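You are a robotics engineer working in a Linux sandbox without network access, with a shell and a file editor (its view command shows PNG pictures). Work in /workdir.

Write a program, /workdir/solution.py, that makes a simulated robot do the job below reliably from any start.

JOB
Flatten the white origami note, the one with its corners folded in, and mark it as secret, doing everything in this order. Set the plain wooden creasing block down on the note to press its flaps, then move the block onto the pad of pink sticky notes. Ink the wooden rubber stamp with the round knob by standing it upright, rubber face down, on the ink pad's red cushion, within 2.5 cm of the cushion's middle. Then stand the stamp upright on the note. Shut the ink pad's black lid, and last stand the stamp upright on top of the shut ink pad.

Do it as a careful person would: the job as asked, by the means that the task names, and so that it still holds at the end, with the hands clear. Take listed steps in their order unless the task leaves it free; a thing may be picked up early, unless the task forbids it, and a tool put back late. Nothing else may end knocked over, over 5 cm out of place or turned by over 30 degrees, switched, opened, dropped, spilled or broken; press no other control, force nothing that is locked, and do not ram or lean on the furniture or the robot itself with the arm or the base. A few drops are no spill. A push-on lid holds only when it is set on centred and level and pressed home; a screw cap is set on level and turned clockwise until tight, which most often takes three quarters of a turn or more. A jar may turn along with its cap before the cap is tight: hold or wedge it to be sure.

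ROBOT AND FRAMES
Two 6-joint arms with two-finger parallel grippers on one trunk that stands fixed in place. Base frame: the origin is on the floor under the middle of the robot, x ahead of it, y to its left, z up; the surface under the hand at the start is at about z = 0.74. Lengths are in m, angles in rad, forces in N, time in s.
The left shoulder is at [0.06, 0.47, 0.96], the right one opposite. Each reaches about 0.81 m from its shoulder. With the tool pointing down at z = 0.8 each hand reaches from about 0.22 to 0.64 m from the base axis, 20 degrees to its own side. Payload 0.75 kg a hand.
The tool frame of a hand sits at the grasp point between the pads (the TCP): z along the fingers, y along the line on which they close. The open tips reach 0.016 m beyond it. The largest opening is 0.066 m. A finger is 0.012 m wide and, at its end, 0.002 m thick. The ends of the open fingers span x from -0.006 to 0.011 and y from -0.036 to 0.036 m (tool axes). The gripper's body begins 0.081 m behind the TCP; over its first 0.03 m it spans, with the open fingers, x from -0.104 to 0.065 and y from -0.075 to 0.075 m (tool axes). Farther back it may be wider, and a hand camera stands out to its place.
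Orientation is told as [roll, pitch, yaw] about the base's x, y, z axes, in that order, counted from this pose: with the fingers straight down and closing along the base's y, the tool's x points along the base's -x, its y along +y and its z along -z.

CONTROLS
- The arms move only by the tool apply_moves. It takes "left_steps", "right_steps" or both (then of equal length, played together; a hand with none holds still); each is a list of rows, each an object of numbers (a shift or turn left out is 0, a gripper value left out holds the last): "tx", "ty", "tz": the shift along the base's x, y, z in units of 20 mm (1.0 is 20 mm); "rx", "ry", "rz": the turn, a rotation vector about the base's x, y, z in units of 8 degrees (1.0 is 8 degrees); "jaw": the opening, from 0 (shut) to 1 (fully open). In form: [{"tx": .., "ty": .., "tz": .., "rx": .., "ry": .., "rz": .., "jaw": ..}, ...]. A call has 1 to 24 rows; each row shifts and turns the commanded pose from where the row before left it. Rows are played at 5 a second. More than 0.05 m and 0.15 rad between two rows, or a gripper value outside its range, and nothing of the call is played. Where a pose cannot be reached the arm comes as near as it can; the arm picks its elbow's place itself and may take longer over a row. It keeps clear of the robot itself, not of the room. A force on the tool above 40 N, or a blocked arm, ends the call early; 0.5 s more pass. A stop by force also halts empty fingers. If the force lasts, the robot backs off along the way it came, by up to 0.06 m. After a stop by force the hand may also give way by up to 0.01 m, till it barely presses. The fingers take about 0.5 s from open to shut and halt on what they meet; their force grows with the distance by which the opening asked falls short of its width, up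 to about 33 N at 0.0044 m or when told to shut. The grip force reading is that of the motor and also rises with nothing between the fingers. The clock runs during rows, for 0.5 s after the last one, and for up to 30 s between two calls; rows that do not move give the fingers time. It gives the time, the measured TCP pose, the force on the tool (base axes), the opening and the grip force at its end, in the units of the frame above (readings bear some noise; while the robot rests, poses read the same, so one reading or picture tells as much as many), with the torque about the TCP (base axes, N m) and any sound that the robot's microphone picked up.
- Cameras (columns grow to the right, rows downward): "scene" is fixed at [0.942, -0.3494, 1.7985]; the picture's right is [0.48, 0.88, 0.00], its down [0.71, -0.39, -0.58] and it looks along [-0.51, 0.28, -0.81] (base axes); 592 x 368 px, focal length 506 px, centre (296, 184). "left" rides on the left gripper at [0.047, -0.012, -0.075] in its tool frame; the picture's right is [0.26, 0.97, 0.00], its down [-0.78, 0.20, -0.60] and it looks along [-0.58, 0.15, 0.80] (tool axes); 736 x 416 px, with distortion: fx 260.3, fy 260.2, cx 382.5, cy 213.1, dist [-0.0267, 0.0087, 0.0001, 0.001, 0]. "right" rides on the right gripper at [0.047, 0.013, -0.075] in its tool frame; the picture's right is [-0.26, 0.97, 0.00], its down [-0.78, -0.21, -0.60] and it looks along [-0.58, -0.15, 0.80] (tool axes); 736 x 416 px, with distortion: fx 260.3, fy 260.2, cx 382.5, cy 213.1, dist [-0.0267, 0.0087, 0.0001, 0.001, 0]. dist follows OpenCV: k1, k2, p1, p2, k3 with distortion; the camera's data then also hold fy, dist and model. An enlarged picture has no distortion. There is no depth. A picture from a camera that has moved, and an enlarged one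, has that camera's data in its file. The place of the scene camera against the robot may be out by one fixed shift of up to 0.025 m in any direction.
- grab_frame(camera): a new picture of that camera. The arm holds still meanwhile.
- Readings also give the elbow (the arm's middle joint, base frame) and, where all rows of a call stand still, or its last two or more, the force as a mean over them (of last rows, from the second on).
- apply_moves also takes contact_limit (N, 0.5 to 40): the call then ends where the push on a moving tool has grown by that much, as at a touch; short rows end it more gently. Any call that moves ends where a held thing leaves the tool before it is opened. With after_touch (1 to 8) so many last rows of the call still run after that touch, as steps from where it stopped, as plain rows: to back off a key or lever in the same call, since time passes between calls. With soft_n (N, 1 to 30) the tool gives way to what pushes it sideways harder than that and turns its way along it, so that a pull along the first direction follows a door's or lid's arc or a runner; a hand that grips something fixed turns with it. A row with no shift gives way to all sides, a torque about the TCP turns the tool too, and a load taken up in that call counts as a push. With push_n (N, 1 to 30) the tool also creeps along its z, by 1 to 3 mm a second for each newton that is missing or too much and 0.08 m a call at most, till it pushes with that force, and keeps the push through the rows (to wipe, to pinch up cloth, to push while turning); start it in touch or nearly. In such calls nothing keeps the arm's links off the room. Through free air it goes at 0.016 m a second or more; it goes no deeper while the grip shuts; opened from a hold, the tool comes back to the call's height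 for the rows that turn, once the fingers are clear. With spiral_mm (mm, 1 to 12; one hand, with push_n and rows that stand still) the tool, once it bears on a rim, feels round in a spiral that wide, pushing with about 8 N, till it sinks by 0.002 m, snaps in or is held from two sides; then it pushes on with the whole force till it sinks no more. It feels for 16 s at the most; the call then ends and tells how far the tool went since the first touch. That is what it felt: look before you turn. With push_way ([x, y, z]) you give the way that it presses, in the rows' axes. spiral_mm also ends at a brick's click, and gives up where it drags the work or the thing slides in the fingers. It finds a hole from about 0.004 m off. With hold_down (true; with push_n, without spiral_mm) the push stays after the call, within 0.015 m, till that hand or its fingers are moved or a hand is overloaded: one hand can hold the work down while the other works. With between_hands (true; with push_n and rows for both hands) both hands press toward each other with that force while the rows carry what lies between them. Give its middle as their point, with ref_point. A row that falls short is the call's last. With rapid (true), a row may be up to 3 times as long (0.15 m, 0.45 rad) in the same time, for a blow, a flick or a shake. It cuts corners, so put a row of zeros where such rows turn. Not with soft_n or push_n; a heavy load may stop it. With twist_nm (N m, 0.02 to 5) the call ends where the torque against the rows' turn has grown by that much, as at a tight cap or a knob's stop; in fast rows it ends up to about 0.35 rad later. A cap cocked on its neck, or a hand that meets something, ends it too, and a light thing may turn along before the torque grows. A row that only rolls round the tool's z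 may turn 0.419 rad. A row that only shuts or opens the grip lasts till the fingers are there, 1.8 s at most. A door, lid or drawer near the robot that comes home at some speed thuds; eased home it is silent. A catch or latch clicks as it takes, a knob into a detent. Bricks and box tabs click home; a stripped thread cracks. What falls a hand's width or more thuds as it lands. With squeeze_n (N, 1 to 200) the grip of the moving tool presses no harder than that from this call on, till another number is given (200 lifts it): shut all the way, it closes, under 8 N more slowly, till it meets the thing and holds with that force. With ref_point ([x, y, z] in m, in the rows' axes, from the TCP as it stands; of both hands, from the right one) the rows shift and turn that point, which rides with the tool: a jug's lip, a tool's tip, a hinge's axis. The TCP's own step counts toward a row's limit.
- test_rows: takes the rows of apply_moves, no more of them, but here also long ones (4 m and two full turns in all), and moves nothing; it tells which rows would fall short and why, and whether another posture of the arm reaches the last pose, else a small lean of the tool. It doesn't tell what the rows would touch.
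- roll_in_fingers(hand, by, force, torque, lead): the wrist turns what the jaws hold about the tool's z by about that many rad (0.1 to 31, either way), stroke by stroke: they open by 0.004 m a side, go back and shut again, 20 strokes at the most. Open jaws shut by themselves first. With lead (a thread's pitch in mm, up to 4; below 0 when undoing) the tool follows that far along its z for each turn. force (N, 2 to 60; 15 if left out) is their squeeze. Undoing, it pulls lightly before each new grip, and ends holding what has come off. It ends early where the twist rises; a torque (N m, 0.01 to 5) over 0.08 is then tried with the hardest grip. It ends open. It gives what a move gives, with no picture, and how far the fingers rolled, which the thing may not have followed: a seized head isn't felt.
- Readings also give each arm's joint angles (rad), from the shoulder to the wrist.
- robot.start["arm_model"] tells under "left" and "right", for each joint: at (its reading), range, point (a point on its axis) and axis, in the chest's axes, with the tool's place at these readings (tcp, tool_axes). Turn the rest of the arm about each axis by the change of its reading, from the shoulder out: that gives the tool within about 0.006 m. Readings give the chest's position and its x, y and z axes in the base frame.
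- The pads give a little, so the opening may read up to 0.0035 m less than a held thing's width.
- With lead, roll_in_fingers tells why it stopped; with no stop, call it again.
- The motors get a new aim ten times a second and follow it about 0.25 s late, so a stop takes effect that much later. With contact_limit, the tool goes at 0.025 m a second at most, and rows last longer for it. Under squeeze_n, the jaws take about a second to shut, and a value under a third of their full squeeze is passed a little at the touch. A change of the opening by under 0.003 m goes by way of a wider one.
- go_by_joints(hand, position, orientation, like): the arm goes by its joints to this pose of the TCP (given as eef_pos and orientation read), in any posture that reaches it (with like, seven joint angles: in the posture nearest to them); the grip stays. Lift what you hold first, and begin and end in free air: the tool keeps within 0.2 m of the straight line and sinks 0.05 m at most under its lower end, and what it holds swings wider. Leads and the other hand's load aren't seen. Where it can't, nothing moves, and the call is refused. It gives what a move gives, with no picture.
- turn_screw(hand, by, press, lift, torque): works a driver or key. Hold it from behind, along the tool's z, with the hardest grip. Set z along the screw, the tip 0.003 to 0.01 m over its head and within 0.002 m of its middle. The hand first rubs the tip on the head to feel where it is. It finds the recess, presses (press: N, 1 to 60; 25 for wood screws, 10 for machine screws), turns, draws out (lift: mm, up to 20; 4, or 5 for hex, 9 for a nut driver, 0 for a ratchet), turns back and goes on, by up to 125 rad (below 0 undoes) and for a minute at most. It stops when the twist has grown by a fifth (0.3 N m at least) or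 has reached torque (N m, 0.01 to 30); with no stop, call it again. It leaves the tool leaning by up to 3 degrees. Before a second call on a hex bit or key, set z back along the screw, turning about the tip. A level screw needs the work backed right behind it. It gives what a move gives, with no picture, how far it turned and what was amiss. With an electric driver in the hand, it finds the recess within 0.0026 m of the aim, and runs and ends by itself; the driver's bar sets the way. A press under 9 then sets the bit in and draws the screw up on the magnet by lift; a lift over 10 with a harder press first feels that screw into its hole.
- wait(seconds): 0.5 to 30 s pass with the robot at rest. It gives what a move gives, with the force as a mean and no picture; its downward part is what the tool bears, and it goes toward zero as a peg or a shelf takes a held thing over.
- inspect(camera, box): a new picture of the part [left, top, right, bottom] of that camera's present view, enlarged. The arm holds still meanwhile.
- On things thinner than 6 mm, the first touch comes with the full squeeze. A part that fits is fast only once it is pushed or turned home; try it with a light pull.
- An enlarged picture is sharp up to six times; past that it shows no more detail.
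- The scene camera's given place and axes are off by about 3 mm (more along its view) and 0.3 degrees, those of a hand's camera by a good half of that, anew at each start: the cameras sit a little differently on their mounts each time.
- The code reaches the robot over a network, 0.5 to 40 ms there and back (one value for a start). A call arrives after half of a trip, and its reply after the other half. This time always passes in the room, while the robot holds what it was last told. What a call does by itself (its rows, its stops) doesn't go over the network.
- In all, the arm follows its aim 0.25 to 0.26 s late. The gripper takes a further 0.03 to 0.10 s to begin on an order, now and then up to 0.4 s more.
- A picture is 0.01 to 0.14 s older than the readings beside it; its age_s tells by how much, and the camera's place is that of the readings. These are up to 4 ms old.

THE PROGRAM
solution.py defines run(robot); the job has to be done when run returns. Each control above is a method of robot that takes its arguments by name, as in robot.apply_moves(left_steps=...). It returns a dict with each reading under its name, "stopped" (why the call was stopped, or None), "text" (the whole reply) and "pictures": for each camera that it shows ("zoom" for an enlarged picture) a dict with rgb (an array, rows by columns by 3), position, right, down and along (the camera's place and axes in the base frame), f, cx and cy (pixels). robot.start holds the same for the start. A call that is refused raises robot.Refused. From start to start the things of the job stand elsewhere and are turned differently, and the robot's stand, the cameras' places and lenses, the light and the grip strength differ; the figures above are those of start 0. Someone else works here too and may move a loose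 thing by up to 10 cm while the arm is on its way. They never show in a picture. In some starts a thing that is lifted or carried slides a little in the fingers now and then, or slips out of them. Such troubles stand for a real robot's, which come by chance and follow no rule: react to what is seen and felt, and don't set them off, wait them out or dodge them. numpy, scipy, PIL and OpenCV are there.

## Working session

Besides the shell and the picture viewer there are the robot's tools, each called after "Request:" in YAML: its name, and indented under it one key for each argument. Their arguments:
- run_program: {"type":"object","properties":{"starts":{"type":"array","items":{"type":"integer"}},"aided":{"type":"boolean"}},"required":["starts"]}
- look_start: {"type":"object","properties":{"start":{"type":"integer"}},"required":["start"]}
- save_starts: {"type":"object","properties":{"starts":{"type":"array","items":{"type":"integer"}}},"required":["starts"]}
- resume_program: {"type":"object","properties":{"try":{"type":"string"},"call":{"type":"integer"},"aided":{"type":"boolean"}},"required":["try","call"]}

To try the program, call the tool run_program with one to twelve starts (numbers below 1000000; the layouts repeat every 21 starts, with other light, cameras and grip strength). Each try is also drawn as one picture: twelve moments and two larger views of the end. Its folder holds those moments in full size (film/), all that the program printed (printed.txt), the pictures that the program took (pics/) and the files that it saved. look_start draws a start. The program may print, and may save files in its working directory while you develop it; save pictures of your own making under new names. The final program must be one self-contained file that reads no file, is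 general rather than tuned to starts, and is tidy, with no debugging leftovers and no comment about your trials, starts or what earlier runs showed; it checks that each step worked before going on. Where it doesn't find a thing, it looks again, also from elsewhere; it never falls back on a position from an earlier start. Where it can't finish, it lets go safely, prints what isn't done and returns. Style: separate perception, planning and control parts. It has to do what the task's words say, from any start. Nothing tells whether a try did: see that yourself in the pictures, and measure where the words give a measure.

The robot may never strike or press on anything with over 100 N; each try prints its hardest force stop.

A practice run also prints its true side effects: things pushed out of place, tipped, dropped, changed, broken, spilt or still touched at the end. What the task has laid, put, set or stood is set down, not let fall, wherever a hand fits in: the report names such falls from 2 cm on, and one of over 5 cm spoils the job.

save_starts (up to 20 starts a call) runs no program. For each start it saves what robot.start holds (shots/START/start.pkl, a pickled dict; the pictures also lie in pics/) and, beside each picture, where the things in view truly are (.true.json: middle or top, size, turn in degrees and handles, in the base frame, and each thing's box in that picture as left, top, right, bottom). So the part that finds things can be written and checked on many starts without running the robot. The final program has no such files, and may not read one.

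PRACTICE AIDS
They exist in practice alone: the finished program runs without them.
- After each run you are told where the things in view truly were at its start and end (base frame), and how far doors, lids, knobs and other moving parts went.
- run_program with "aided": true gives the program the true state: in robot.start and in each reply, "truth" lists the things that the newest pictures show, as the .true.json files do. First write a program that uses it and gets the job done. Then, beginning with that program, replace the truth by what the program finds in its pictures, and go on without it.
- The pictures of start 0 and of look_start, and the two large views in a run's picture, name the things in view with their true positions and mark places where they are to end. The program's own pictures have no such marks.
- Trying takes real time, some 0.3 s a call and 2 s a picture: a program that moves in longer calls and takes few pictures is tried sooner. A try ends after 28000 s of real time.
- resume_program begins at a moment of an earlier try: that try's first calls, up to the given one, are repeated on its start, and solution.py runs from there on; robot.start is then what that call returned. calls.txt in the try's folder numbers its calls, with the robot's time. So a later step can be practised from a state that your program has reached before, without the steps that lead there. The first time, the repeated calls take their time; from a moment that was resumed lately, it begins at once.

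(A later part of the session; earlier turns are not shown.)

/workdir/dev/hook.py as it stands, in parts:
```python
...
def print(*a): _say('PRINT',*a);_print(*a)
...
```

```bash
cd /workdir; cat src/c_planning.py
```

```text
# ======================================================================================
# Planning
# ======================================================================================

BARRED = 100.0  # cost of what cannot be done
STOPOVER, STAIN = 4.0, 36.0  # costs of leaving a thing on the desk on its way, and of the stamp's ink touching the desk
AMPLE = 0.04  # clearance beyond which nothing is gained
CARRY_HEIGHT = 0.04  # of a carried thing's underside over the desk
TRAVEL_HEIGHT = 0.12  # of an empty hand's grasp point over the desk
PEEL_HEIGHT = 0.09  # by which the stamp rises to come off paper that clings to it
TIP_GAP = 0.007  # between the fingertips and the surface under a grasped block
HEADINGS = np.arange(0, 360, 15)


@lru_cache(maxsize=None)
def hand_points(opening_mm):
    return np.vstack([solid.skin(0.012) for solid in fingers(opening_mm)]
                     + [solid.skin(0.022) for solid in HAND_BODY + [HAND_CAMERA]])


@lru_cache(maxsize=None)
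def thing_points(name):
    return np.vstack([solid.skin(0.012) for solid in solids_of(SHAPES[name], np.eye(4))])


def clearance(points, solids):
    """For each row of points, the least distance to any of the solids."""
    least = np.full(points.shape[:-1], AMPLE)
    lowest, highest = points.min((0, 1)), points.max((0, 1))
    for solid in solids:
        low, high = solid.corners.min(0) - AMPLE, solid.corners.max(0) + AMPLE
        if (low < highest).all() and (high > lowest).all():
            near = ((points > low) & (points < high)).all(-1)
            least[near] = np.minimum(least[near], solid.distance(points[near]))
    return least.min(-1)


def crowding(room):
    return 8 * ramp(room, 0.03, 0.002) ** 3 + BARRED * ramp(room, 0.002, 0)


def strain(arm, tools):
    """Cost of holding each tool pose; it grows toward full stretch, the joints' ends and a straight wrist."""
    postures = arm.chain.solve(tools) - arm.offsets
    stretch = norm(arm.chain.wrist(tools), axis=-1) / (arm.chain.upper + arm.chain.fore)
    room = np.minimum(postures - arm.chain.limits[:, 0], arm.chain.limits[:, 1] - postures).min(-1)
    forearm_roll, bend, wrist_roll = np.moveaxis(abs(postures[..., 3:]), -1, 0)
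    return (2 * ramp(stretch, 0.88, 0.97) ** 2 + 30 * ramp(stretch, 0.94, 0.99) ** 2
            + 3 * ramp(room, 0.2, 0.02) ** 2 + 4 * ramp(bend, 0.6, 0.2) ** 2
            + 0.2 * forearm_roll ** 2 + 0.06 * wrist_roll ** 2
            + BARRED * ((stretch > 0.99) | (room < 0.02) | (bend < 0.2) | (forearm_roll > 2.3)))


def attitudes(headings, tilts, leans=(0,)):
    """Tool orientations by heading, tilt about the closing line and lean of that line (in degrees), with these."""
    heading, tilt, sideways = (grid.ravel() * DEG for grid in np.meshgrid(headings, tilts, leans))
    return turn(Z, heading) @ turn(X, sideways) @ turn(Y, -tilt) @ TOOL_DOWN, heading, tilt, sideways


def underside(name, pose):
    return carry(pose, thing_points(name))[:, Z].min()


def clear_opening(name, pose):
    """The opening with which the fingers come down on a thing and leave it."""
    return 0.038 if on_its_side(name, pose) else {BLOCK: 0.05, STAMP: 0.056}[name]


def grip_base(pose):
    """The frame, in the block's own, on which the fingers come down: along two parallel faces if it is on its side."""
    if on_its_side(BLOCK, pose):
        return shift(0, 0.0035, 0.012) @ turn(X, -np.sign(pose[Z, Y]) * np.pi / 2) @ shift(0, 0, -TIP_GAP)
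    return inv(nearest_rest(BLOCK, pose)) if overturned(BLOCK, pose) else np.eye(4)


def grasps_of(name, pose):
    """Tool poses in a thing's frame by which it can be taken, and their costs."""
    if name == STAMP:
        lying = lean(pose) > 45 * DEG
        turns, _, tilt, sideways = attitudes(HEADINGS, range(-90, 91, 10) if lying else range(0, 61, 10), (-12, 0, 12))
        grasps = shift(0, 0, KNOB_HEIGHT) @ turns @ shift(-0.003, 0, -0.005 if lying else 0.002)
        return grasps, tilt ** 2 + 10 * sideways ** 2
    if on_its_side(name, pose):
        offsets = (-0.024, 0, 0.024)
        turns, heading, tilt, sideways = attitudes((0, 180), range(-40, 41, 20))
    else:
        offsets = (-0.029, -0.016, 0, 0.016, 0.029)
        turns, heading, tilt, sideways = attitudes((-30, 0, 30, 150, 180, 210), range(-40, 41, 10), (-10, 0, 10))
    turns = turns @ shift(0, 0, -TIP_REACH / 2)
    tips = np.vstack([finger.corners for finger in fingers(round(clear_opening(name, pose) * 1000))])
    turns[:, Z, 3] += TIP_GAP - 0.017 * abs(sideways) - spread_over(turns, tips)[..., Z].min(1)
    costs = 1.5 * tilt ** 2 + 14 * abs(sideways) + 24 * abs(np.sin(heading))
    return (np.vstack([grip_base(pose) @ shift(along, 0, 0) @ turns for along in offsets]),
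            np.concatenate([costs + 80 * abs(along) for along in offsets]))


def squared(name, grasps):
    """Grasps as they are once the jaws are shut: these turn a block that they meet askew."""
    pads = grasps @ shift(0, 0, TIP_REACH / 2)
    skew = np.arcsin(pads[..., X, Y]) * np.sign(pads[..., Y, Y]) if name == BLOCK else 0
    pads[..., :3] = turn(Z, skew) @ pads[..., :3]
    return pads @ shift(0, 0, -TIP_REACH / 2)


def goals_at(rest, places, place_costs, misfit=0.0):
    """A way of resting, taken to each place and heading; `misfit` is the cost of lying across a place's x."""
    poses = np.array(places)[:, None] @ turn(Z, HEADINGS * DEG) @ rest
    costs = np.array(place_costs)[:, None] + misfit * np.sin(HEADINGS * DEG) ** 2
    return poses.reshape(-1, 4, 4), costs.ravel()


def goals_on(world, name, target):
    """Poses in which a thing may be left on a target, and their costs."""
    if target == NOTE and name == BLOCK:
        spots, misfit = [(0, 0.004, 0)], 16.0  # where the tips of the flaps meet
    elif target == NOTE:
        spots, misfit = [(0, -0.012, 0), (0, -0.002, 0.7), (0, -0.022, 1.5)], 0.0
    elif target == PAD and world.lid_angle > 0:
        spots, misfit = [(0, -0.004, 0), (-0.013, -0.004, 2), (0.013, -0.004, 2), (0, -0.011, 1.5)], 1.0
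    else:
        spots, misfit = [(0, 0, 0), (-0.012, 0, 2), (0.012, 0, 2), (0, -0.01, 2), (0, 0.01, 2)], 0.3 * (target == PAD)
    base = world.poses[target]
    top = world.support(base[:3, 3])[1] - base[Z, 3]
    rest = nearest_rest(name, world.poses[name]) if overturned(name, world.poses[name]) else np.eye(4)
    poses, costs = goals_at(rest, [base @ shift(x, y, top) for x, y, _ in spots], np.array(spots)[:, 2], misfit)
    return poses, costs + (snag_risk(inv(base) @ poses) if (name, target) == (STAMP, NOTE) else 0)


def ways_to_leave(name, pose, inked):
    """How a thing may be left on the desk, and at what cost. An overturned block comes upright by way of its end."""
    if overturned(name, pose):
        return [(rest, 0) for rest in resting_poses(name, True) if not overturned(name, rest)]
    upright = [(np.eye(4), STOPOVER + STAIN * inked)]
    return upright + [(nearest_rest(name, pose), STOPOVER)] if lean(pose) > 45 * DEG else upright


def snag_risk(poses):
    """Cost of the stamp's poses on the note: a flap that its foot barely covers may spring up over it."""
    foot = spread_over(poses, thing_points(STAMP))
    overlaps = [np.minimum(side * foot[..., X] - FLAP_TIP, foot[..., Y]).max(1) for side in (-1, 1)]
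    return 3 * ramp(np.abs(overlaps), 0.018, 0.004).sum(0)


def hover_over(name, pose, grasp):
    """The tool's pose while it holds a thing at carrying height over a resting pose."""
    return shift(0, 0, max(0.025, DESK_Z + CARRY_HEIGHT - underside(name, pose))) @ pose @ grasp


def at_height(tool, height):
    """A tool pose raised, if need be, to a height over the desk."""
    return shift(0, 0, max(0, DESK_Z + height - tool[Z, 3])) @ tool


@dataclass
class Transfer:
    """One pick and place. `stopover` is where the thing is left if one grasp cannot take it to the target."""
    side: str
    grasp: np.ndarray
    cost: float
    stopover: np.ndarray = None


class Planner:
    """Chooses arms, grasps, goals and routes. Of an arm it reads chain, offsets, posture, tool and opening."""

    def __init__(self, world, arms):
        self.world, self.arms = world, arms

    def hold_costs(self, side, name, poses, grasps):
        """Cost of coming down on a thing and holding it, for each of its poses (all on one level) and each grasp."""
        tools = (poses[:, None] @ grasps).reshape(-1, 4, 4)
        keys = (tools.reshape(-1, 16) @ np.sqrt(np.arange(2, 18))).round(7)
        _, first, back = np.unique(keys, return_index=True, return_inverse=True)
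        tools, floor = tools[first], underside(name, poses[0])
        solids = [solid for solid in self.world.solids(without=(name, NOTE))
                  if solid.corners[:, Z].max() > floor + 0.003]
        hand = hand_points(round(clear_opening(name, poses[0]) * 1000))
        costs = strain(self.arms[side], tools)
        in_reach = np.flatnonzero(costs < BARRED)
        for start in range(0, len(in_reach), 300):
            chosen = in_reach[start:start + 300]
            points = spread_over(tools[chosen], hand)
            room = np.minimum(clearance(points, solids), clearance(points + [0, 0, 0.035], solids))
            room = np.minimum(room, points[:, hand[:, Z] < -0.05, Z].min(1) - DESK_Z)
            costs[chosen] += crowding(room) + BARRED * (points[..., Z].min(1) < floor - 0.002)
        return costs[back].reshape(len(poses), len(grasps))

    def leave_costs(self, side, name, goals, grasps):
        """Cost of leaving a thing at each goal from each grasp."""
        poses, costs = goals
        lifted = spread_over(poses, thing_points(name)) + [0, 0, 0.025]
        costs = costs + crowding(clearance(lifted, self.world.solids(without=(name, NOTE))))
        return self.hold_costs(side, name, poses, grasps) + costs[:, None]

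    def stopovers(self, name, inked, bare_desk, count=10):
        """Goals on free parts of the desk that both arms reach well."""
        spots = work_grid(0.02, DESK_Z).reshape(-1, 3)
        room = np.min([solid.distance(spots + [0, 0, height]) for solid in self.world.solids(without=(name,))
                       for height in (0, 0.07)], axis=0)
        farthest = np.max([norm((spots - arm.chain.shoulder)[:, :2], axis=1) for arm in self.arms.values()], axis=0)
        costs = (4 * ramp(room, 0.09, 0.05) ** 2 + BARRED * (room < 0.05) + 3 * (1 - bare_desk(spots))
                 + 2 * norm(spots - self.world.poses[name][:3, 3], axis=1))
        ranks, chosen = costs + 3 * ramp(farthest, 0.55, 0.75), []
        for _ in range(count):
            chosen.append(ranks.argmin())
            ranks[norm(spots - spots[chosen[-1]], axis=1) < 0.05] = np.inf
        places = [shift(*spot) for spot in spots[chosen]]
        goals = [goals_at(rest, places, costs[chosen] + cost)
                 for rest, cost in ways_to_leave(name, self.world.poses[name], inked)]
        return tuple(np.concatenate(part) for part in zip(*goals))

    def transfer(self, name, target, inked, bare_desk, failed):
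        """The next pick and place that brings a thing to a target, if possible unlike those that have failed."""
        pose = self.world.poses[name]
        grasps, grasp_costs = grasps_of(name, pose)
        holds, goals = squared(name, grasps), goals_on(self.world, name, target)
        take = {side: self.hold_costs(side, name, pose[None], grasps)[0] + grasp_costs for side in self.arms}
        for plan in failed:
            take[plan.side] += 2 * ramp(abs(grasps - plan.grasp).max((1, 2)), 0.6, 0)
        leave = {side: self.leave_costs(side, name, goals, holds).min(0) for side in self.arms}
        plans = [Transfer(side, grasps[costs.argmin()], costs.min() + overturned(name, pose) * 0.7 * BARRED)
                 for side in self.arms for costs in [take[side] + leave[side]]]
        if min(plan.cost for plan in plans) > 2 + min(cost for _, cost in ways_to_leave(name, pose, inked)):
            stops, stop_costs = self.stopovers(name, inked, bare_desk)
            at_stop = {side: self.leave_costs(side, name, (stops, stop_costs), holds) for side in self.arms}
            if overturned(name, pose):
                regrasps, regrasp_costs = grasps_of(name, stops[0])
                onward = [self.hold_costs(side, name, stops, regrasps) + regrasp_costs for side in self.arms]
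            else:
                onward = [at_stop[side] - stop_costs[:, None] + grasp_costs + leave[side] for side in self.arms]
            for side in self.arms:
                costs = take[side] + at_stop[side] + np.min(onward, axis=(0, 2))[:, None]
                stop, grasp = np.unravel_index(costs.argmin(), costs.shape)
                plans.append(Transfer(side, grasps[grasp], costs.min(), stops[stop]))
        best = min(plans, key=lambda plan: plan.cost)
        if best.cost >= BARRED:
            raise Setback(f"no hand can take the {name} to the {target}")
        return best

    def goal(self, side, name, grasp, goals):
        """The best of the goals for a thing that is already held; None if none is within reach."""
        costs = self.leave_costs(side, name, goals, grasp[None])[:, 0]
        costs += [1.5 * norm(turn_between(self.world.poses[name], pose)) ** 0.5 for pose in goals[0]]
        return goals[0][costs.argmin()] if costs.min() < BARRED else None

    def route(self, side, end, load=None):
        """Postures that take a hand, and the thing named by `load`, to a pose: up, across or around, and down."""
        arm, start = self.arms[side], self.arms[side].tool
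        solids = self.world.solids(without=(load, NOTE))
        for other in self.arms.values():
            solids += other.chain.solids(other.posture, other.opening) if other is not arm else []
        points = hand_points(round(arm.opening * 1000))
        if load:
            points = np.vstack([points, carry(inv(start) @ self.world.poses[load], thing_points(load))])
        lowest = min(start[Z, 3], end[Z, 3]) - DESK_Z
        if load:
            lowest = max(lowest, start[Z, 3] - underside(load, self.world.poses[load]) + CARRY_HEIGHT - 0.005)
        elif gap(start, end) > 0.04:
            lowest = max(lowest, TRAVEL_HEIGHT)
        detours = [np.zeros(3)] + [radius * turn(Z, angle)[:3, X] for radius in (0.06, 0.12)
                                   for angle in np.arange(8) * np.pi / 4]
        options = sorted((((30 if load else 6) * rise + 8 * norm(detour), rise, detour)
                          for rise in (0, 0.02, 0.04, 0.07, 0.11, 0.16, 0.21) for detour in detours),
                         key=lambda option: option[0])
        best_cost, best = np.inf, None
        for cost, rise, detour in options:
            if cost >= best_cost - 0.3:
                break
            tools = self._path(arm, start, end, lowest + rise, detour)
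            swept, postures, strains = spread_over(tools, points), arm.chain.solve(tools), strain(arm, tools)
            risks = crowding(np.minimum(clearance(swept, solids), swept[..., Z].min(1) - DESK_Z) - 0.006)
            leeway = ramp(np.minimum(*(norm(swept - ends, axis=2).max(1) for ends in swept[[0, -1]])), 0.06, 0.03)
            cost += (np.max(risks - leeway * risks[[0, -1]].max()).clip(0) + strains.max() - strains[[0, -1]].max()
                     + BARRED * (abs(np.diff(postures, axis=0)).max() > 0.8))
            if cost < best_cost:
                best_cost, best = cost, postures
        if best_cost >= BARRED:
            raise Setback(f"the {side} hand has no clear way")
        return best

    @staticmethod
    def _path(arm, start, end, height, detour):
        """Tool poses along a path; across, the tool turns as it does when the joints turn evenly."""
        up, over = at_height(start, height), at_height(end, height)
        share = np.linspace(0, 1, 21)[:, None]
        across = arm.chain.tool(np.linspace(arm.chain.solve(up), arm.chain.solve(over), len(share)))
        across[:, :3, 3] = (1 - share) * up[:3, 3] + share * over[:3, 3] + np.sin(np.pi * share) * detour
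        return np.vstack([np.linspace(start, up, 5)[:-1], across, np.linspace(over, end, 5)[1:]])

    def lid_stroke(self):
        """The arm, and the poses of its shut fingers, that push the lid from behind along its arc till it is shut."""
        pad, opened = self.world.poses[PAD], self.world.lid_angle
        lid, others = [LID.moved(pad @ lid_pose(opened))], self.world.solids(without=(PAD, NOTE))
        outward = (pad @ lid_pose(opened))[:3, Z]
        turns, _, tilts, _ = attitudes(HEADINGS, range(0, 51, 10))
        best = BARRED, None, None
        for (side, arm), along, run_up in product(self.arms.items(), (0, -0.03, 0.03), (0.022, 0.035, 0.05, 0.065)):
            arc = (pad @ lid_pose(np.linspace(opened, 0, 9)) @ shift(along, -0.022, LID_TOP))[:, :3, 3]
            tips = np.vstack([arc[0] + run_up * outward, arc])
            for attitude, tilt in zip(turns, tilts):
                tools = np.tile(attitude, (len(tips), 1, 1))
                tools[:, :3, 3] = tips - TIP_REACH * attitude[:3, Z] + [0, 0, 0.006 * np.sin(tilt)]
                hooking = max(attitude[:3, Z] @ pad[:3, Y], 0)
                cost = (strain(arm, tools).max() + tilt ** 2 + 6 * hooking ** 2 + 40 * abs(along) + 10 * run_up
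                        + 0.5 * (attitude[:3, Y] @ pad[:3, Y]) ** 2)
                if cost < best[0]:
                    points = spread_over(tools, hand_points(0))
                    cost += (crowding(clearance(points, others).min()) + crowding(2 * clearance(points[:1], lid)[0])
                             + BARRED * (points[..., Z].min() < DESK_Z + 0.005))
                    best = min(best, (cost, side, tools), key=lambda option: option[0])
        if best[1] is None:
            raise Setback("no hand can get behind the lid")
        return best[1:]

    def hold_down(self, side, other):
        """A pose, and the route to it, in which shut fingers hold the note down while the other arm rises."""
        turns, _, tilts, leans = attitudes(HEADINGS[::2], (-20, 0, 20, 40), (-35, 0, 35))
        tips = [self.world.settled(NOTE) @ shift(x, -0.025, 0.003) for x in (-0.115, -0.085, 0.085, 0.115)]
        tools = (np.array(tips)[:, None] @ turns @ shift(0, 0, -TIP_REACH)).reshape(-1, 4, 4)
        rising = [solid.moved(shift(0, 0, rise)) for solid in other.chain.solids(other.posture, other.opening)
                  for rise in np.linspace(0, PEEL_HEIGHT, 3)]
        points = np.hstack([spread_over(tools, hand_points(0)) + [0, 0, rise] for rise in (0, TRAVEL_HEIGHT - 0.02)])
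        room = clearance(points, self.world.solids(without=(NOTE,)) + rising)
        costs = strain(self.arms[side], tools) + 2 * crowding(room - 0.01) + np.tile(tilts ** 2 + leans ** 2, len(tips))
        for index in np.argsort(costs)[:min(4, (costs < BARRED).sum())]:
            with suppress(Setback):
                return tools[index], self.route(side, shift(0, 0, 0.04) @ tools[index])
        return None, None

    def above_shoulder_line(self, side, heading, distance, height, facing=None, tilt=0.0):
        """A tool pose at a heading and distance from an arm's shoulder, its camera facing outward or a point."""
        x, y, _ = self.arms[side].chain.shoulder
        place = shift(x, y, DESK_Z + height) @ turn(Z, heading) @ shift(distance, 0, 0)
        if facing is not None:
            ahead, left, _ = carry(inv(place), facing)
            place = place @ turn(Z, np.clip(np.arctan2(left, ahead), -2, 2))
        return place @ turn(Y, -tilt) @ TOOL_DOWN

    def parking(self, side, eye):
        """A pose on the arm's own side in which it hides least of the desk from the scene camera."""
        arm, spots = self.arms[side], work_grid(0.03, DESK_Z).reshape(-1, 3)
        weights = np.exp(-(norm(spots - spots.mean(0), axis=1) / 0.3) ** 2)

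        def hidden(tool):
            solids = arm.chain.solids(arm.chain.solve(tool), FULL_OPENING)
            return weights @ np.any([solid.grown(0.02).hides(eye, spots) for solid in solids], axis=0)

        outward = np.sign(arm.chain.shoulder[Y])
        tools = [self.above_shoulder_line(side, outward * angle * DEG, 0.29, 0.26) for angle in (-10, 5, 20, 35)]
        return tools[np.argmin([hidden(tool) + 1.5 * rank for rank, tool in enumerate(tools)])]

    def lookouts(self, side, point):
        """Poses, above everything on the desk, from which a hand's camera sees a point from different sides."""
        x, y, _ = point - self.arms[side].chain.shoulder
        heading, inward = np.arctan2(y, x), -np.sign(self.arms[side].chain.shoulder[Y])
        return [self.above_shoulder_line(side, heading + inward * aside * DEG, distance, 0.23, point, tilt * DEG)
                for aside, distance, tilt in ((-25, 0.5, 0), (20, 0.46, -10), (0, 0.36, 0))]
```

```bash
cd /workdir; cat src/d_control.py
```

```text
# ======================================================================================
# Control
# ======================================================================================

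ROW_UNITS = np.repeat([0.02, 8 * DEG], 3)
LONGEST_SHIFT, LONGEST_TURN, MOST_ROWS = 0.045, 0.14, 24
BRISK, STEADY, GENTLE = 0.035, 0.02, 0.008  # metres a row
STILL = {"tz": 0.0}


class Arm:
    """Moves one arm to true poses, making up for the sag and the friction of its soft joints."""
    # Each joint trails its command: by a sag, and by its friction in the way it last turned. Both grow with load.
    SAG_PER_LEVER = np.array([0, -46, -24, 0, 0, 0]) / 1000
    FRICTION, FRICTION_PER_LEVER = np.array([[2.3, 8, 5.5, 2, 2.3, 2.8], [0, 21, 0, 0, 0, 0]]) / 1000

    def __init__(self, rig, side):
        self.rig, self.side, self.chain = rig, side, rig.calibration.chains[side]
        self.slack = np.zeros(6)  # where each joint's command stands within its friction band, from -1 to 1

    @property
    def offsets(self):
        return self.rig.calibration.offsets[self.side]

    @property
    def reading(self):
        return self.chain.posture(self.rig.readings[f"{self.side}_joint angles"])

    @property
    def posture(self):
        return self.reading + self.offsets

    @property
    def tool(self):
        return self.chain.tool(self.posture)

    @property
    def opening(self):
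        return max(self.rig.readings[f"{self.side}_opening"], 0.0)

    def holds_something(self):
        """Whether the jaws stay apart when they are given the time to shut."""
        self.rig.call("wait", seconds=1)
        return self.opening > 0.008

    def follow(self, postures, pace):
        self._play(self._rows_through(postures, pace))

    def move(self, tool, pace=GENTLE):
        self.follow(self.chain.solve(tool), pace)

    def reach(self, tool, pace=GENTLE, tolerance=0.003):
        """Go straight to a pose nearby and correct what is left over; gives whether the hand got there readily."""
        for _ in range(4):
            if not differ(self.tool, tool, tolerance, 1.5 * DEG):
                return True
            self.move(tool, pace)
            if norm(self.tool[:3, 3] - tool[:3, 3]) > 0.014:
                raise Setback(f"the {self.side} hand falls short of where it should go")
        return False

    def lower_till_borne(self, tool, step=0.003):
        """Come down on a pose in small steps till the hand no longer follows, then take the pressure off."""
        self.reach(shift(0, 0, 3 * step) @ tool)
        self.move(shift(0, 0, -2 * step) @ self.tool, step / 2)
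        surplus = 0.0
        for _ in range(10):
            height = self.tool[Z, 3]
            self.move(shift(0, 0, -step) @ self.tool)
            sunk = height - self.tool[Z, 3]
            surplus = surplus + step - sunk if sunk < 0.75 * step else 0.0
            if sunk < 0.5 * step and surplus > (0.004 if height < tool[Z, 3] + step else 0.007):
                return self._play(self._rows(np.eye(4), shift(0, 0, surplus)))
        raise Setback(f"nothing bears the {self.side} hand")

    def dab(self, tool, back):
        """Dip toward a pose for a moment and rise to another, also where the robot ends the call in the dip."""
        dip = self.chain.solve(tool)
        legs = self._rows_through(dip, STEADY), self._rows_through(self.chain.solve(back), STEADY, start=dip)
        down, up = [{key: sum(row[key] for row in rows) for key in rows[0]} for rows in legs]
        self._play([down, STILL, up], rapid=True)
        if self.tool[Z, 3] < back[Z, 3] - 0.012:
            self._play([up], rapid=True)

    def set_opening(self, opening, rows=5):
        self._play(self._jaw_rows(opening, rows) + [STILL])

    def grip_rising(self, squeeze):
        """Shut the jaws while the hand begins to rise, so that they do not wedge the thing downward."""
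        rows = self._rows_through(self.chain.solve(shift(0, 0, 0.006) @ self.tool), 0.0025)
        self._play([{**row, "jaw": 0.0} for row in rows], squeeze_n=squeeze)

    def let_go_at(self, tool, opening):
        """Come down on a pose and open the jaws on arriving, so that the hand never bears on what lies there."""
        self.reach(shift(0, 0, 0.01) @ tool)
        self._play(self._rows_through(self.chain.solve(tool), GENTLE) + self._jaw_rows(opening, 4))

    def _rows_through(self, postures, pace, start=None):
        """Rows that lead through postures, starting and ending softly."""
        path = np.unwrap(np.vstack([self.posture if start is None else start, postures]), axis=0) - self.offsets
        tools = self.chain.tool(path)
        efforts = [max(norm(b[:3, 3] - a[:3, 3]) / pace, max(norm(turn_between(a, b)), abs(swing).max()) / (4 * pace))
                   for a, b, swing in zip(tools, tools[1:], np.diff(path, axis=0))]
        progress = np.append(0, np.cumsum(efforts))
        count = int(np.ceil(progress[-1])) + 1
        speeds = np.minimum(np.minimum(np.arange(count), np.arange(count)[::-1]) + 1, 2)
        marks = np.append(0, np.cumsum(speeds)) / speeds.sum() * progress[-1]
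        path = np.column_stack([np.interp(marks, progress, joint) for joint in path.T])
        slacks, turning = [self.slack], np.ptp(path, axis=0) > 0.0015
        for swing in np.diff(path, axis=0):
            slacks.append(np.clip(slacks[-1] + turning * swing / 0.0007, -1, 1))
        self.slack = slacks[-1]
        commands = self._commands(path, np.array(slacks))
        return [row for a, b in zip(commands, commands[1:]) for row in self._rows(a, b)]

    def _commands(self, readings, slacks):
        """The tool poses to command so that the joints come to these readings."""
        _, fore, tool = self.chain.links(readings)
        outward = turn(Z, readings[:, 0])[:, :3, X]
        elbow = ((fore[:, :3, 3] - self.chain.shoulder) * outward).sum(1)
        hand = ((self.chain.wrist(tool) + 0.4 * self.chain.hand * tool[:, :3, Z]) * outward).sum(1)
        levers = np.zeros_like(readings)
        levers[:, 1], levers[:, 2] = hand + 0.3 * elbow, hand - elbow
        friction = self.FRICTION + self.FRICTION_PER_LEVER * levers
        return self.chain.tool(readings + self.SAG_PER_LEVER * levers + friction * slacks)

    @staticmethod
    def _rows(start, end):
        move = np.append(end[:3, 3] - start[:3, 3], turn_between(start, end))
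        count = int(max(norm(move[:3]) / LONGEST_SHIFT, norm(move[3:]) / LONGEST_TURN)) + 1
        return [dict(zip(("tx", "ty", "tz", "rx", "ry", "rz"), map(float, move / count / ROW_UNITS)))] * count

    def _jaw_rows(self, opening, count):
        widths = np.linspace(self.opening, opening, count + 1)[1:]
        return [{"jaw": float(min(width / FULL_OPENING, 1))} for width in widths]

    def _play(self, rows, **options):
        for start in range(0, len(rows), MOST_ROWS):
            reply = self.rig.call("apply_moves", **{f"{self.side}_steps": rows[start:start + MOST_ROWS]}, **options)
            if reply["stopped"]:
                self.slack = -np.sign(self.SAG_PER_LEVER)  # a stop drops the command's lead, so the arm sags
                raise Setback(f"a move was {reply['stopped'].partition(';')[0]}")


class Rig:
    """The robot: its latest readings, its arms and its cameras."""

    def __init__(self, robot):
        self.robot, self.readings = robot, dict(robot.start)
        chest = np.array(robot.start["chest position"])
        chains = {side: Chain(robot.start["arm_model"][side], chest) for side in ("left", "right")}
        self.calibration = Calibration(chains)
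        self.arms = {side: Arm(self, side) for side in chains}

    def call(self, control, **arguments):
        try:
            reply = getattr(self.robot, control)(**arguments)
        except self.robot.Refused as refusal:
            raise Setback(f"{control} was refused: {refusal}") from refusal
        self.readings.update(reply)
        return reply

    def shoot(self, camera, part=None):
        """A new picture from a camera, or an enlarged one of a part of its view."""
        if part is None:
            picture = self.call("grab_frame", camera=camera)["pictures"][camera]
        else:
            picture = self.call("inspect", camera=camera, box=[int(edge) for edge in part])["pictures"]["zoom"]
        view = View.from_picture(picture, [])
        return Shot(camera, view, view.pose, {side: arm.reading for side, arm in self.arms.items()},
                    {side: arm.opening for side, arm in self.arms.items()})
```

```bash
cd /workdir; python3 - <<'E'
import glob,cv2,numpy as np
r='runs/059_start181'
pics=[p for p in sorted(glob.glob(r+'/pics/*.png')) if '/000_' not in p];k=0;t=[]
for l in open(r+'/calls.txt'):
    w=l.split()
    if w[-1] in('grab_frame','inspect'):
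        if int(w[0]) in (45,86,90,93):
            im=cv2.imread(pics[k]);im=(255*(im/255.)**.6).astype(np.uint8);t.append(im[::-1,::-1]);print(pics[k],open(pics[k][:-3]+'json').read()[:400])
        k+=1
cv2.imwrite('dev/v/m1.png',np.vstack([np.hstack(t[:2]),np.hstack(t[2:])]))
E
cat build.sh; ls dev/*.py | tr '\n' ' '; grep -n "BLOCK" src/a_geometry.py | head -20
```

```text
runs/059_start181/pics/052_right.png {"position": [0.4045, -0.3847, 0.8904], "right": [-0.827, 0.5592, -0.0575], "down": [0.4917, 0.7691, 0.4083], "along": [0.2725, 0.3095, -0.9111], "f": 260.3, "cx": 382.5, "cy": 213.1, "fy": 260.2, "dist": [-0.0267, 0.0087, 0.0001, 0.001, 0], "model": "radial", "age_s": 0.014}
runs/059_start181/pics/099_right.png {"position": [0.443, -0.3191, 0.852], "right": [-0.8645, 0.4994, -0.0575], "down": [0.4358, 0.8014, 0.4097], "along": [0.2507, 0.3291, -0.9104], "f": 260.3, "cx": 382.5, "cy": 213.1, "fy": 260.2, "dist": [-0.0267, 0.0087, 0.0001, 0.001, 0], "model": "radial", "age_s": 0.036}
runs/059_start181/pics/104_right.png {"position": [0.4432, -0.3192, 0.8907], "right": [-0.8624, 0.5028, -0.0584], "down": [0.4385, 0.7998, 0.41], "along": [0.2529, 0.328, -0.9102], "f": 260.3, "cx": 382.5, "cy": 213.1, "fy": 260.2, "dist": [-0.0267, 0.0087, 0.0001, 0.001, 0], "model": "radial", "age_s": 0.034}
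runs/059_start181/pics/108_right.png {"position": [0.411, -0.5104, 0.8256], "right": [-0.9659, -0.0088, 0.2587], "down": [0.2387, -0.416, 0.8774], "along": [0.0999, 0.9093, 0.4039], "f": 260.3, "cx": 382.5, "cy": 213.1, "fy": 260.2, "dist": [-0.0267, 0.0087, 0.0001, 0.001, 0], "model": "radial", "age_s": 0.031}
#!/bin/sh
cd /workdir
if [ "$1" = final ]; then cat src/*.py > solution.py; else cat src/*.py dev/hook.py $1 > solution.py; fi
python3 -c "import ast;ast.parse(open('solution.py').read())" && wc -l solution.py
dev/an1.py dev/an2.py dev/an3.py dev/an4.py dev/col.py dev/common.py dev/dabs.py dev/dabs2.py dev/ed.py dev/final_029.py dev/final_040.py dev/final_042.py dev/final_055.py dev/final_057.py dev/final_059.py dev/force.py dev/fric.py dev/fric2.py dev/fric3.py dev/fric4.py dev/grips.py dev/herr.py dev/hook.py dev/jfit.py dev/kin0.py dev/lidchk.py dev/mark.py dev/mont.py dev/pics.py dev/reachstat.py dev/replay.py dev/shape.py dev/t_black.py dev/t_cal.py dev/t_cons.py dev/t_lid2.py dev/t_lid3.py dev/t_lie.py dev/t_lie2.py dev/t_mem.py dev/t_plan.py dev/t_post.py dev/t_pot.py dev/t_pot2.py dev/t_pot3.py dev/t_right.py dev/t_scene.py dev/t_shift.py dev/t_shift2.py dev/t_side.py dev/t_str.py dev/t_tmp.py dev/upics.py dev/verify.py dev/verify2.py dev/vis0.py dev/x_creep.py dev/x_dab.py dev/x_dab2.py dev/x_drop.py dev/x_fell.py dev/x_knob.py dev/x_ladder.py dev/x_mark.py dev/x_note.py dev/x_peel.py dev/x_shake.py dev/x_skew.py 18:BLOCK, STAMP, NOTE, STICKY, PAD = "creasing block", "rubber stamp", "folded note", "sticky notes", "ink pad"
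20:THINGS = (NOTE, PAD, STICKY, STAMP, BLOCK)
166:BLOCK_SECTION = ((-0.017, 0), (0.017, 0), (0.017, 0.021), (0.014, 0.024), (-0.0055, 0.024), (-0.008, 0.0215))
171:    BLOCK: [("wood", [Convex([(x, y, z) for x in (-0.0425, 0.0425) for y, z in BLOCK_SECTION])])],
213:            BLOCK: [turn(axis, angle * DEG) for axis, angle in ((X, -90), (X, 113), (X, 180), (Y, -90), (Y, 90))]}
219:    return name == BLOCK and abs(pose[Z, Y]) > 0.5
224:    return on_its_side(name, pose) or name == BLOCK and lean(pose) > 135 * DEG
280:        level = self.support(place)[1] if name in (STAMP, BLOCK) else DESK_Z
```

View /workdir/dev/v/m1.png

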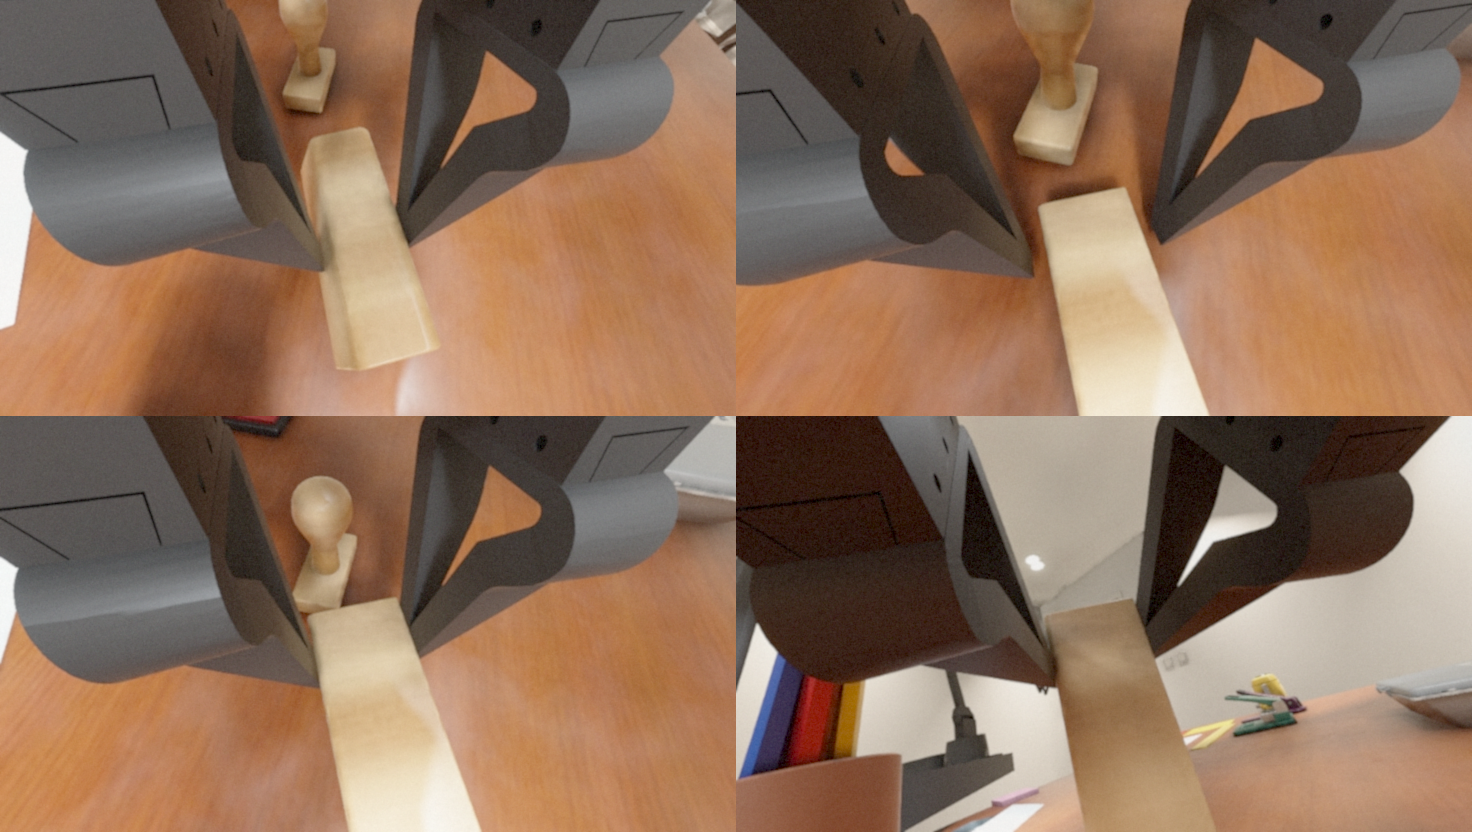

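```bash
cd /workdir; cat > solution.py <<'E'
def run(robot):
    s = robot.start
    print({k: s[k] for k in ("right_eef_pos", "right_orientation", "right_opening", "right_contact_force", "right_gripper_force")})
    for cam in ("right", "scene", "left"):
        r = robot.grab_frame(camera=cam)
        print([t for t in r.get("truth", []) if "block" in str(t)])
E
```

```text
(no output)
```

Request:
resume_program:
  try: "059_start181"
  call: 106
  aided: true

```text
start 181: the program ran to its end; ended at 166 s after 3 calls; force stops 0; side effects: creasing block tipped; creasing block is still touched; picture: runs/060_start181/film.png
truly, at the start (base frame, m): creasing block middle [0.423, -0.361, 0.752], turned -112.0 degrees; folded note middle [0.248, -0.135, 0.744], its own corners [[0.261, -0.103, 0.761], [0.244, -0.169, 0.76], [0.221, -0.272, 0.752], [0.291, -0.002, 0.751]], 58% lying open; sticky notes middle [0.266, 0.136, 0.745], turned 31.0 degrees; rubber stamp middle [0.484, -0.224, 0.777], turned -135.0 degrees; ink pad middle [0.515, 0.011, 0.746], turned -46.0 degrees; ink pad lid middle [0.551, 0.046, 0.784], turned to 100.1 degrees (shut 0.0, open 178.0); colored pencil middle [0.325, -0.423, 0.826], turned -135.0 degrees; pencil pot middle [0.312, -0.41, 0.788], turned -135.0 degrees; letter sheet middle [0.598, 0.286, 0.74], its own corners [[0.566, 0.46, 0.74], [0.421, 0.3, 0.74], [0.629, 0.113, 0.74], [0.774, 0.273, 0.74]], 100% lying open; crayon case lid middle [0.834, -0.268, 0.781], turned to -0.0 degrees (shut 0.0, open 115.0)
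truly, at the end (base frame, m): creasing block middle [0.425, -0.434, 0.783], turned 81.0 degrees; folded note middle [0.248, -0.135, 0.744], its own corners [[0.261, -0.103, 0.761], [0.244, -0.169, 0.76], [0.221, -0.272, 0.752], [0.291, -0.002, 0.751]], 58% lying open; sticky notes middle [0.266, 0.136, 0.745], turned 31.0 degrees; rubber stamp middle [0.484, -0.224, 0.777], turned -135.0 degrees; ink pad middle [0.515, 0.011, 0.746], turned -46.0 degrees; ink pad lid middle [0.551, 0.046, 0.784], turned to 100.1 degrees (shut 0.0, open 178.0); pencil middle [0.331, -0.417, 0.827], turned -134.0 degrees; colored pencil middle [0.325, -0.423, 0.826], turned -135.0 degrees; colored pencil middle [0.32, -0.428, 0.827], turned -136.0 degrees; pencil pot middle [0.312, -0.41, 0.788], turned -135.0 degrees; letter sheet middle [0.598, 0.286, 0.74], its own corners [[0.566, 0.46, 0.74], [0.421, 0.3, 0.74], [0.629, 0.113, 0.74], [0.774, 0.273, 0.74]], 100% lying open; crayon case lid middle [0.834, -0.268, 0.781], turned to -0.0 degrees (shut 0.0, open 115.0); crayon case middle [0.833, -0.268, 0.758], turned -135.0 degrees
truly, parts that move: ink pad lid turns from 0 (shut) to 178 (open) degrees: 100.1 at the start, 100.1 to 100.1 on the way, 100.1 at the end; crayon case lid turns from 0 (shut) to 115 (open) degrees: -0 at the start, -0 to -0 on the way, -0 at the end; hole punch lever turns from 0 (shut) to 27 (open) degrees: -0 at the start, -0 to -0 on the way, -0 at the end
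{'right_eef_pos': [0.4189, -0.434, 0.7932], 'right_orientation': [-0.014, -1.4, 1.639], 'right_opening': 0.0304, 'right_contact_force': [-10.6, 4.2, 15.0], 'right_gripper_force': 10.4}
[{'name': 'creasing block', 'centre': [0.425, -0.434, 0.783], 'size': [0.085, 0.034, 0.024], 'yaw': 81.0, 'tilt': 87, 'foot_top_z': [0.74, 0.826]}]
[{'name': 'creasing block', 'centre': [0.425, -0.434, 0.783], 'size': [0.085, 0.034, 0.024], 'yaw': 81.0, 'tilt': 87, 'foot_top_z': [0.74, 0.826]}]
[{'name': 'creasing block', 'centre': [0.425, -0.434, 0.783], 'size': [0.085, 0.034, 0.024], 'yaw': 81.0, 'tilt': 87, 'foot_top_z': [0.74, 0.826]}]
```

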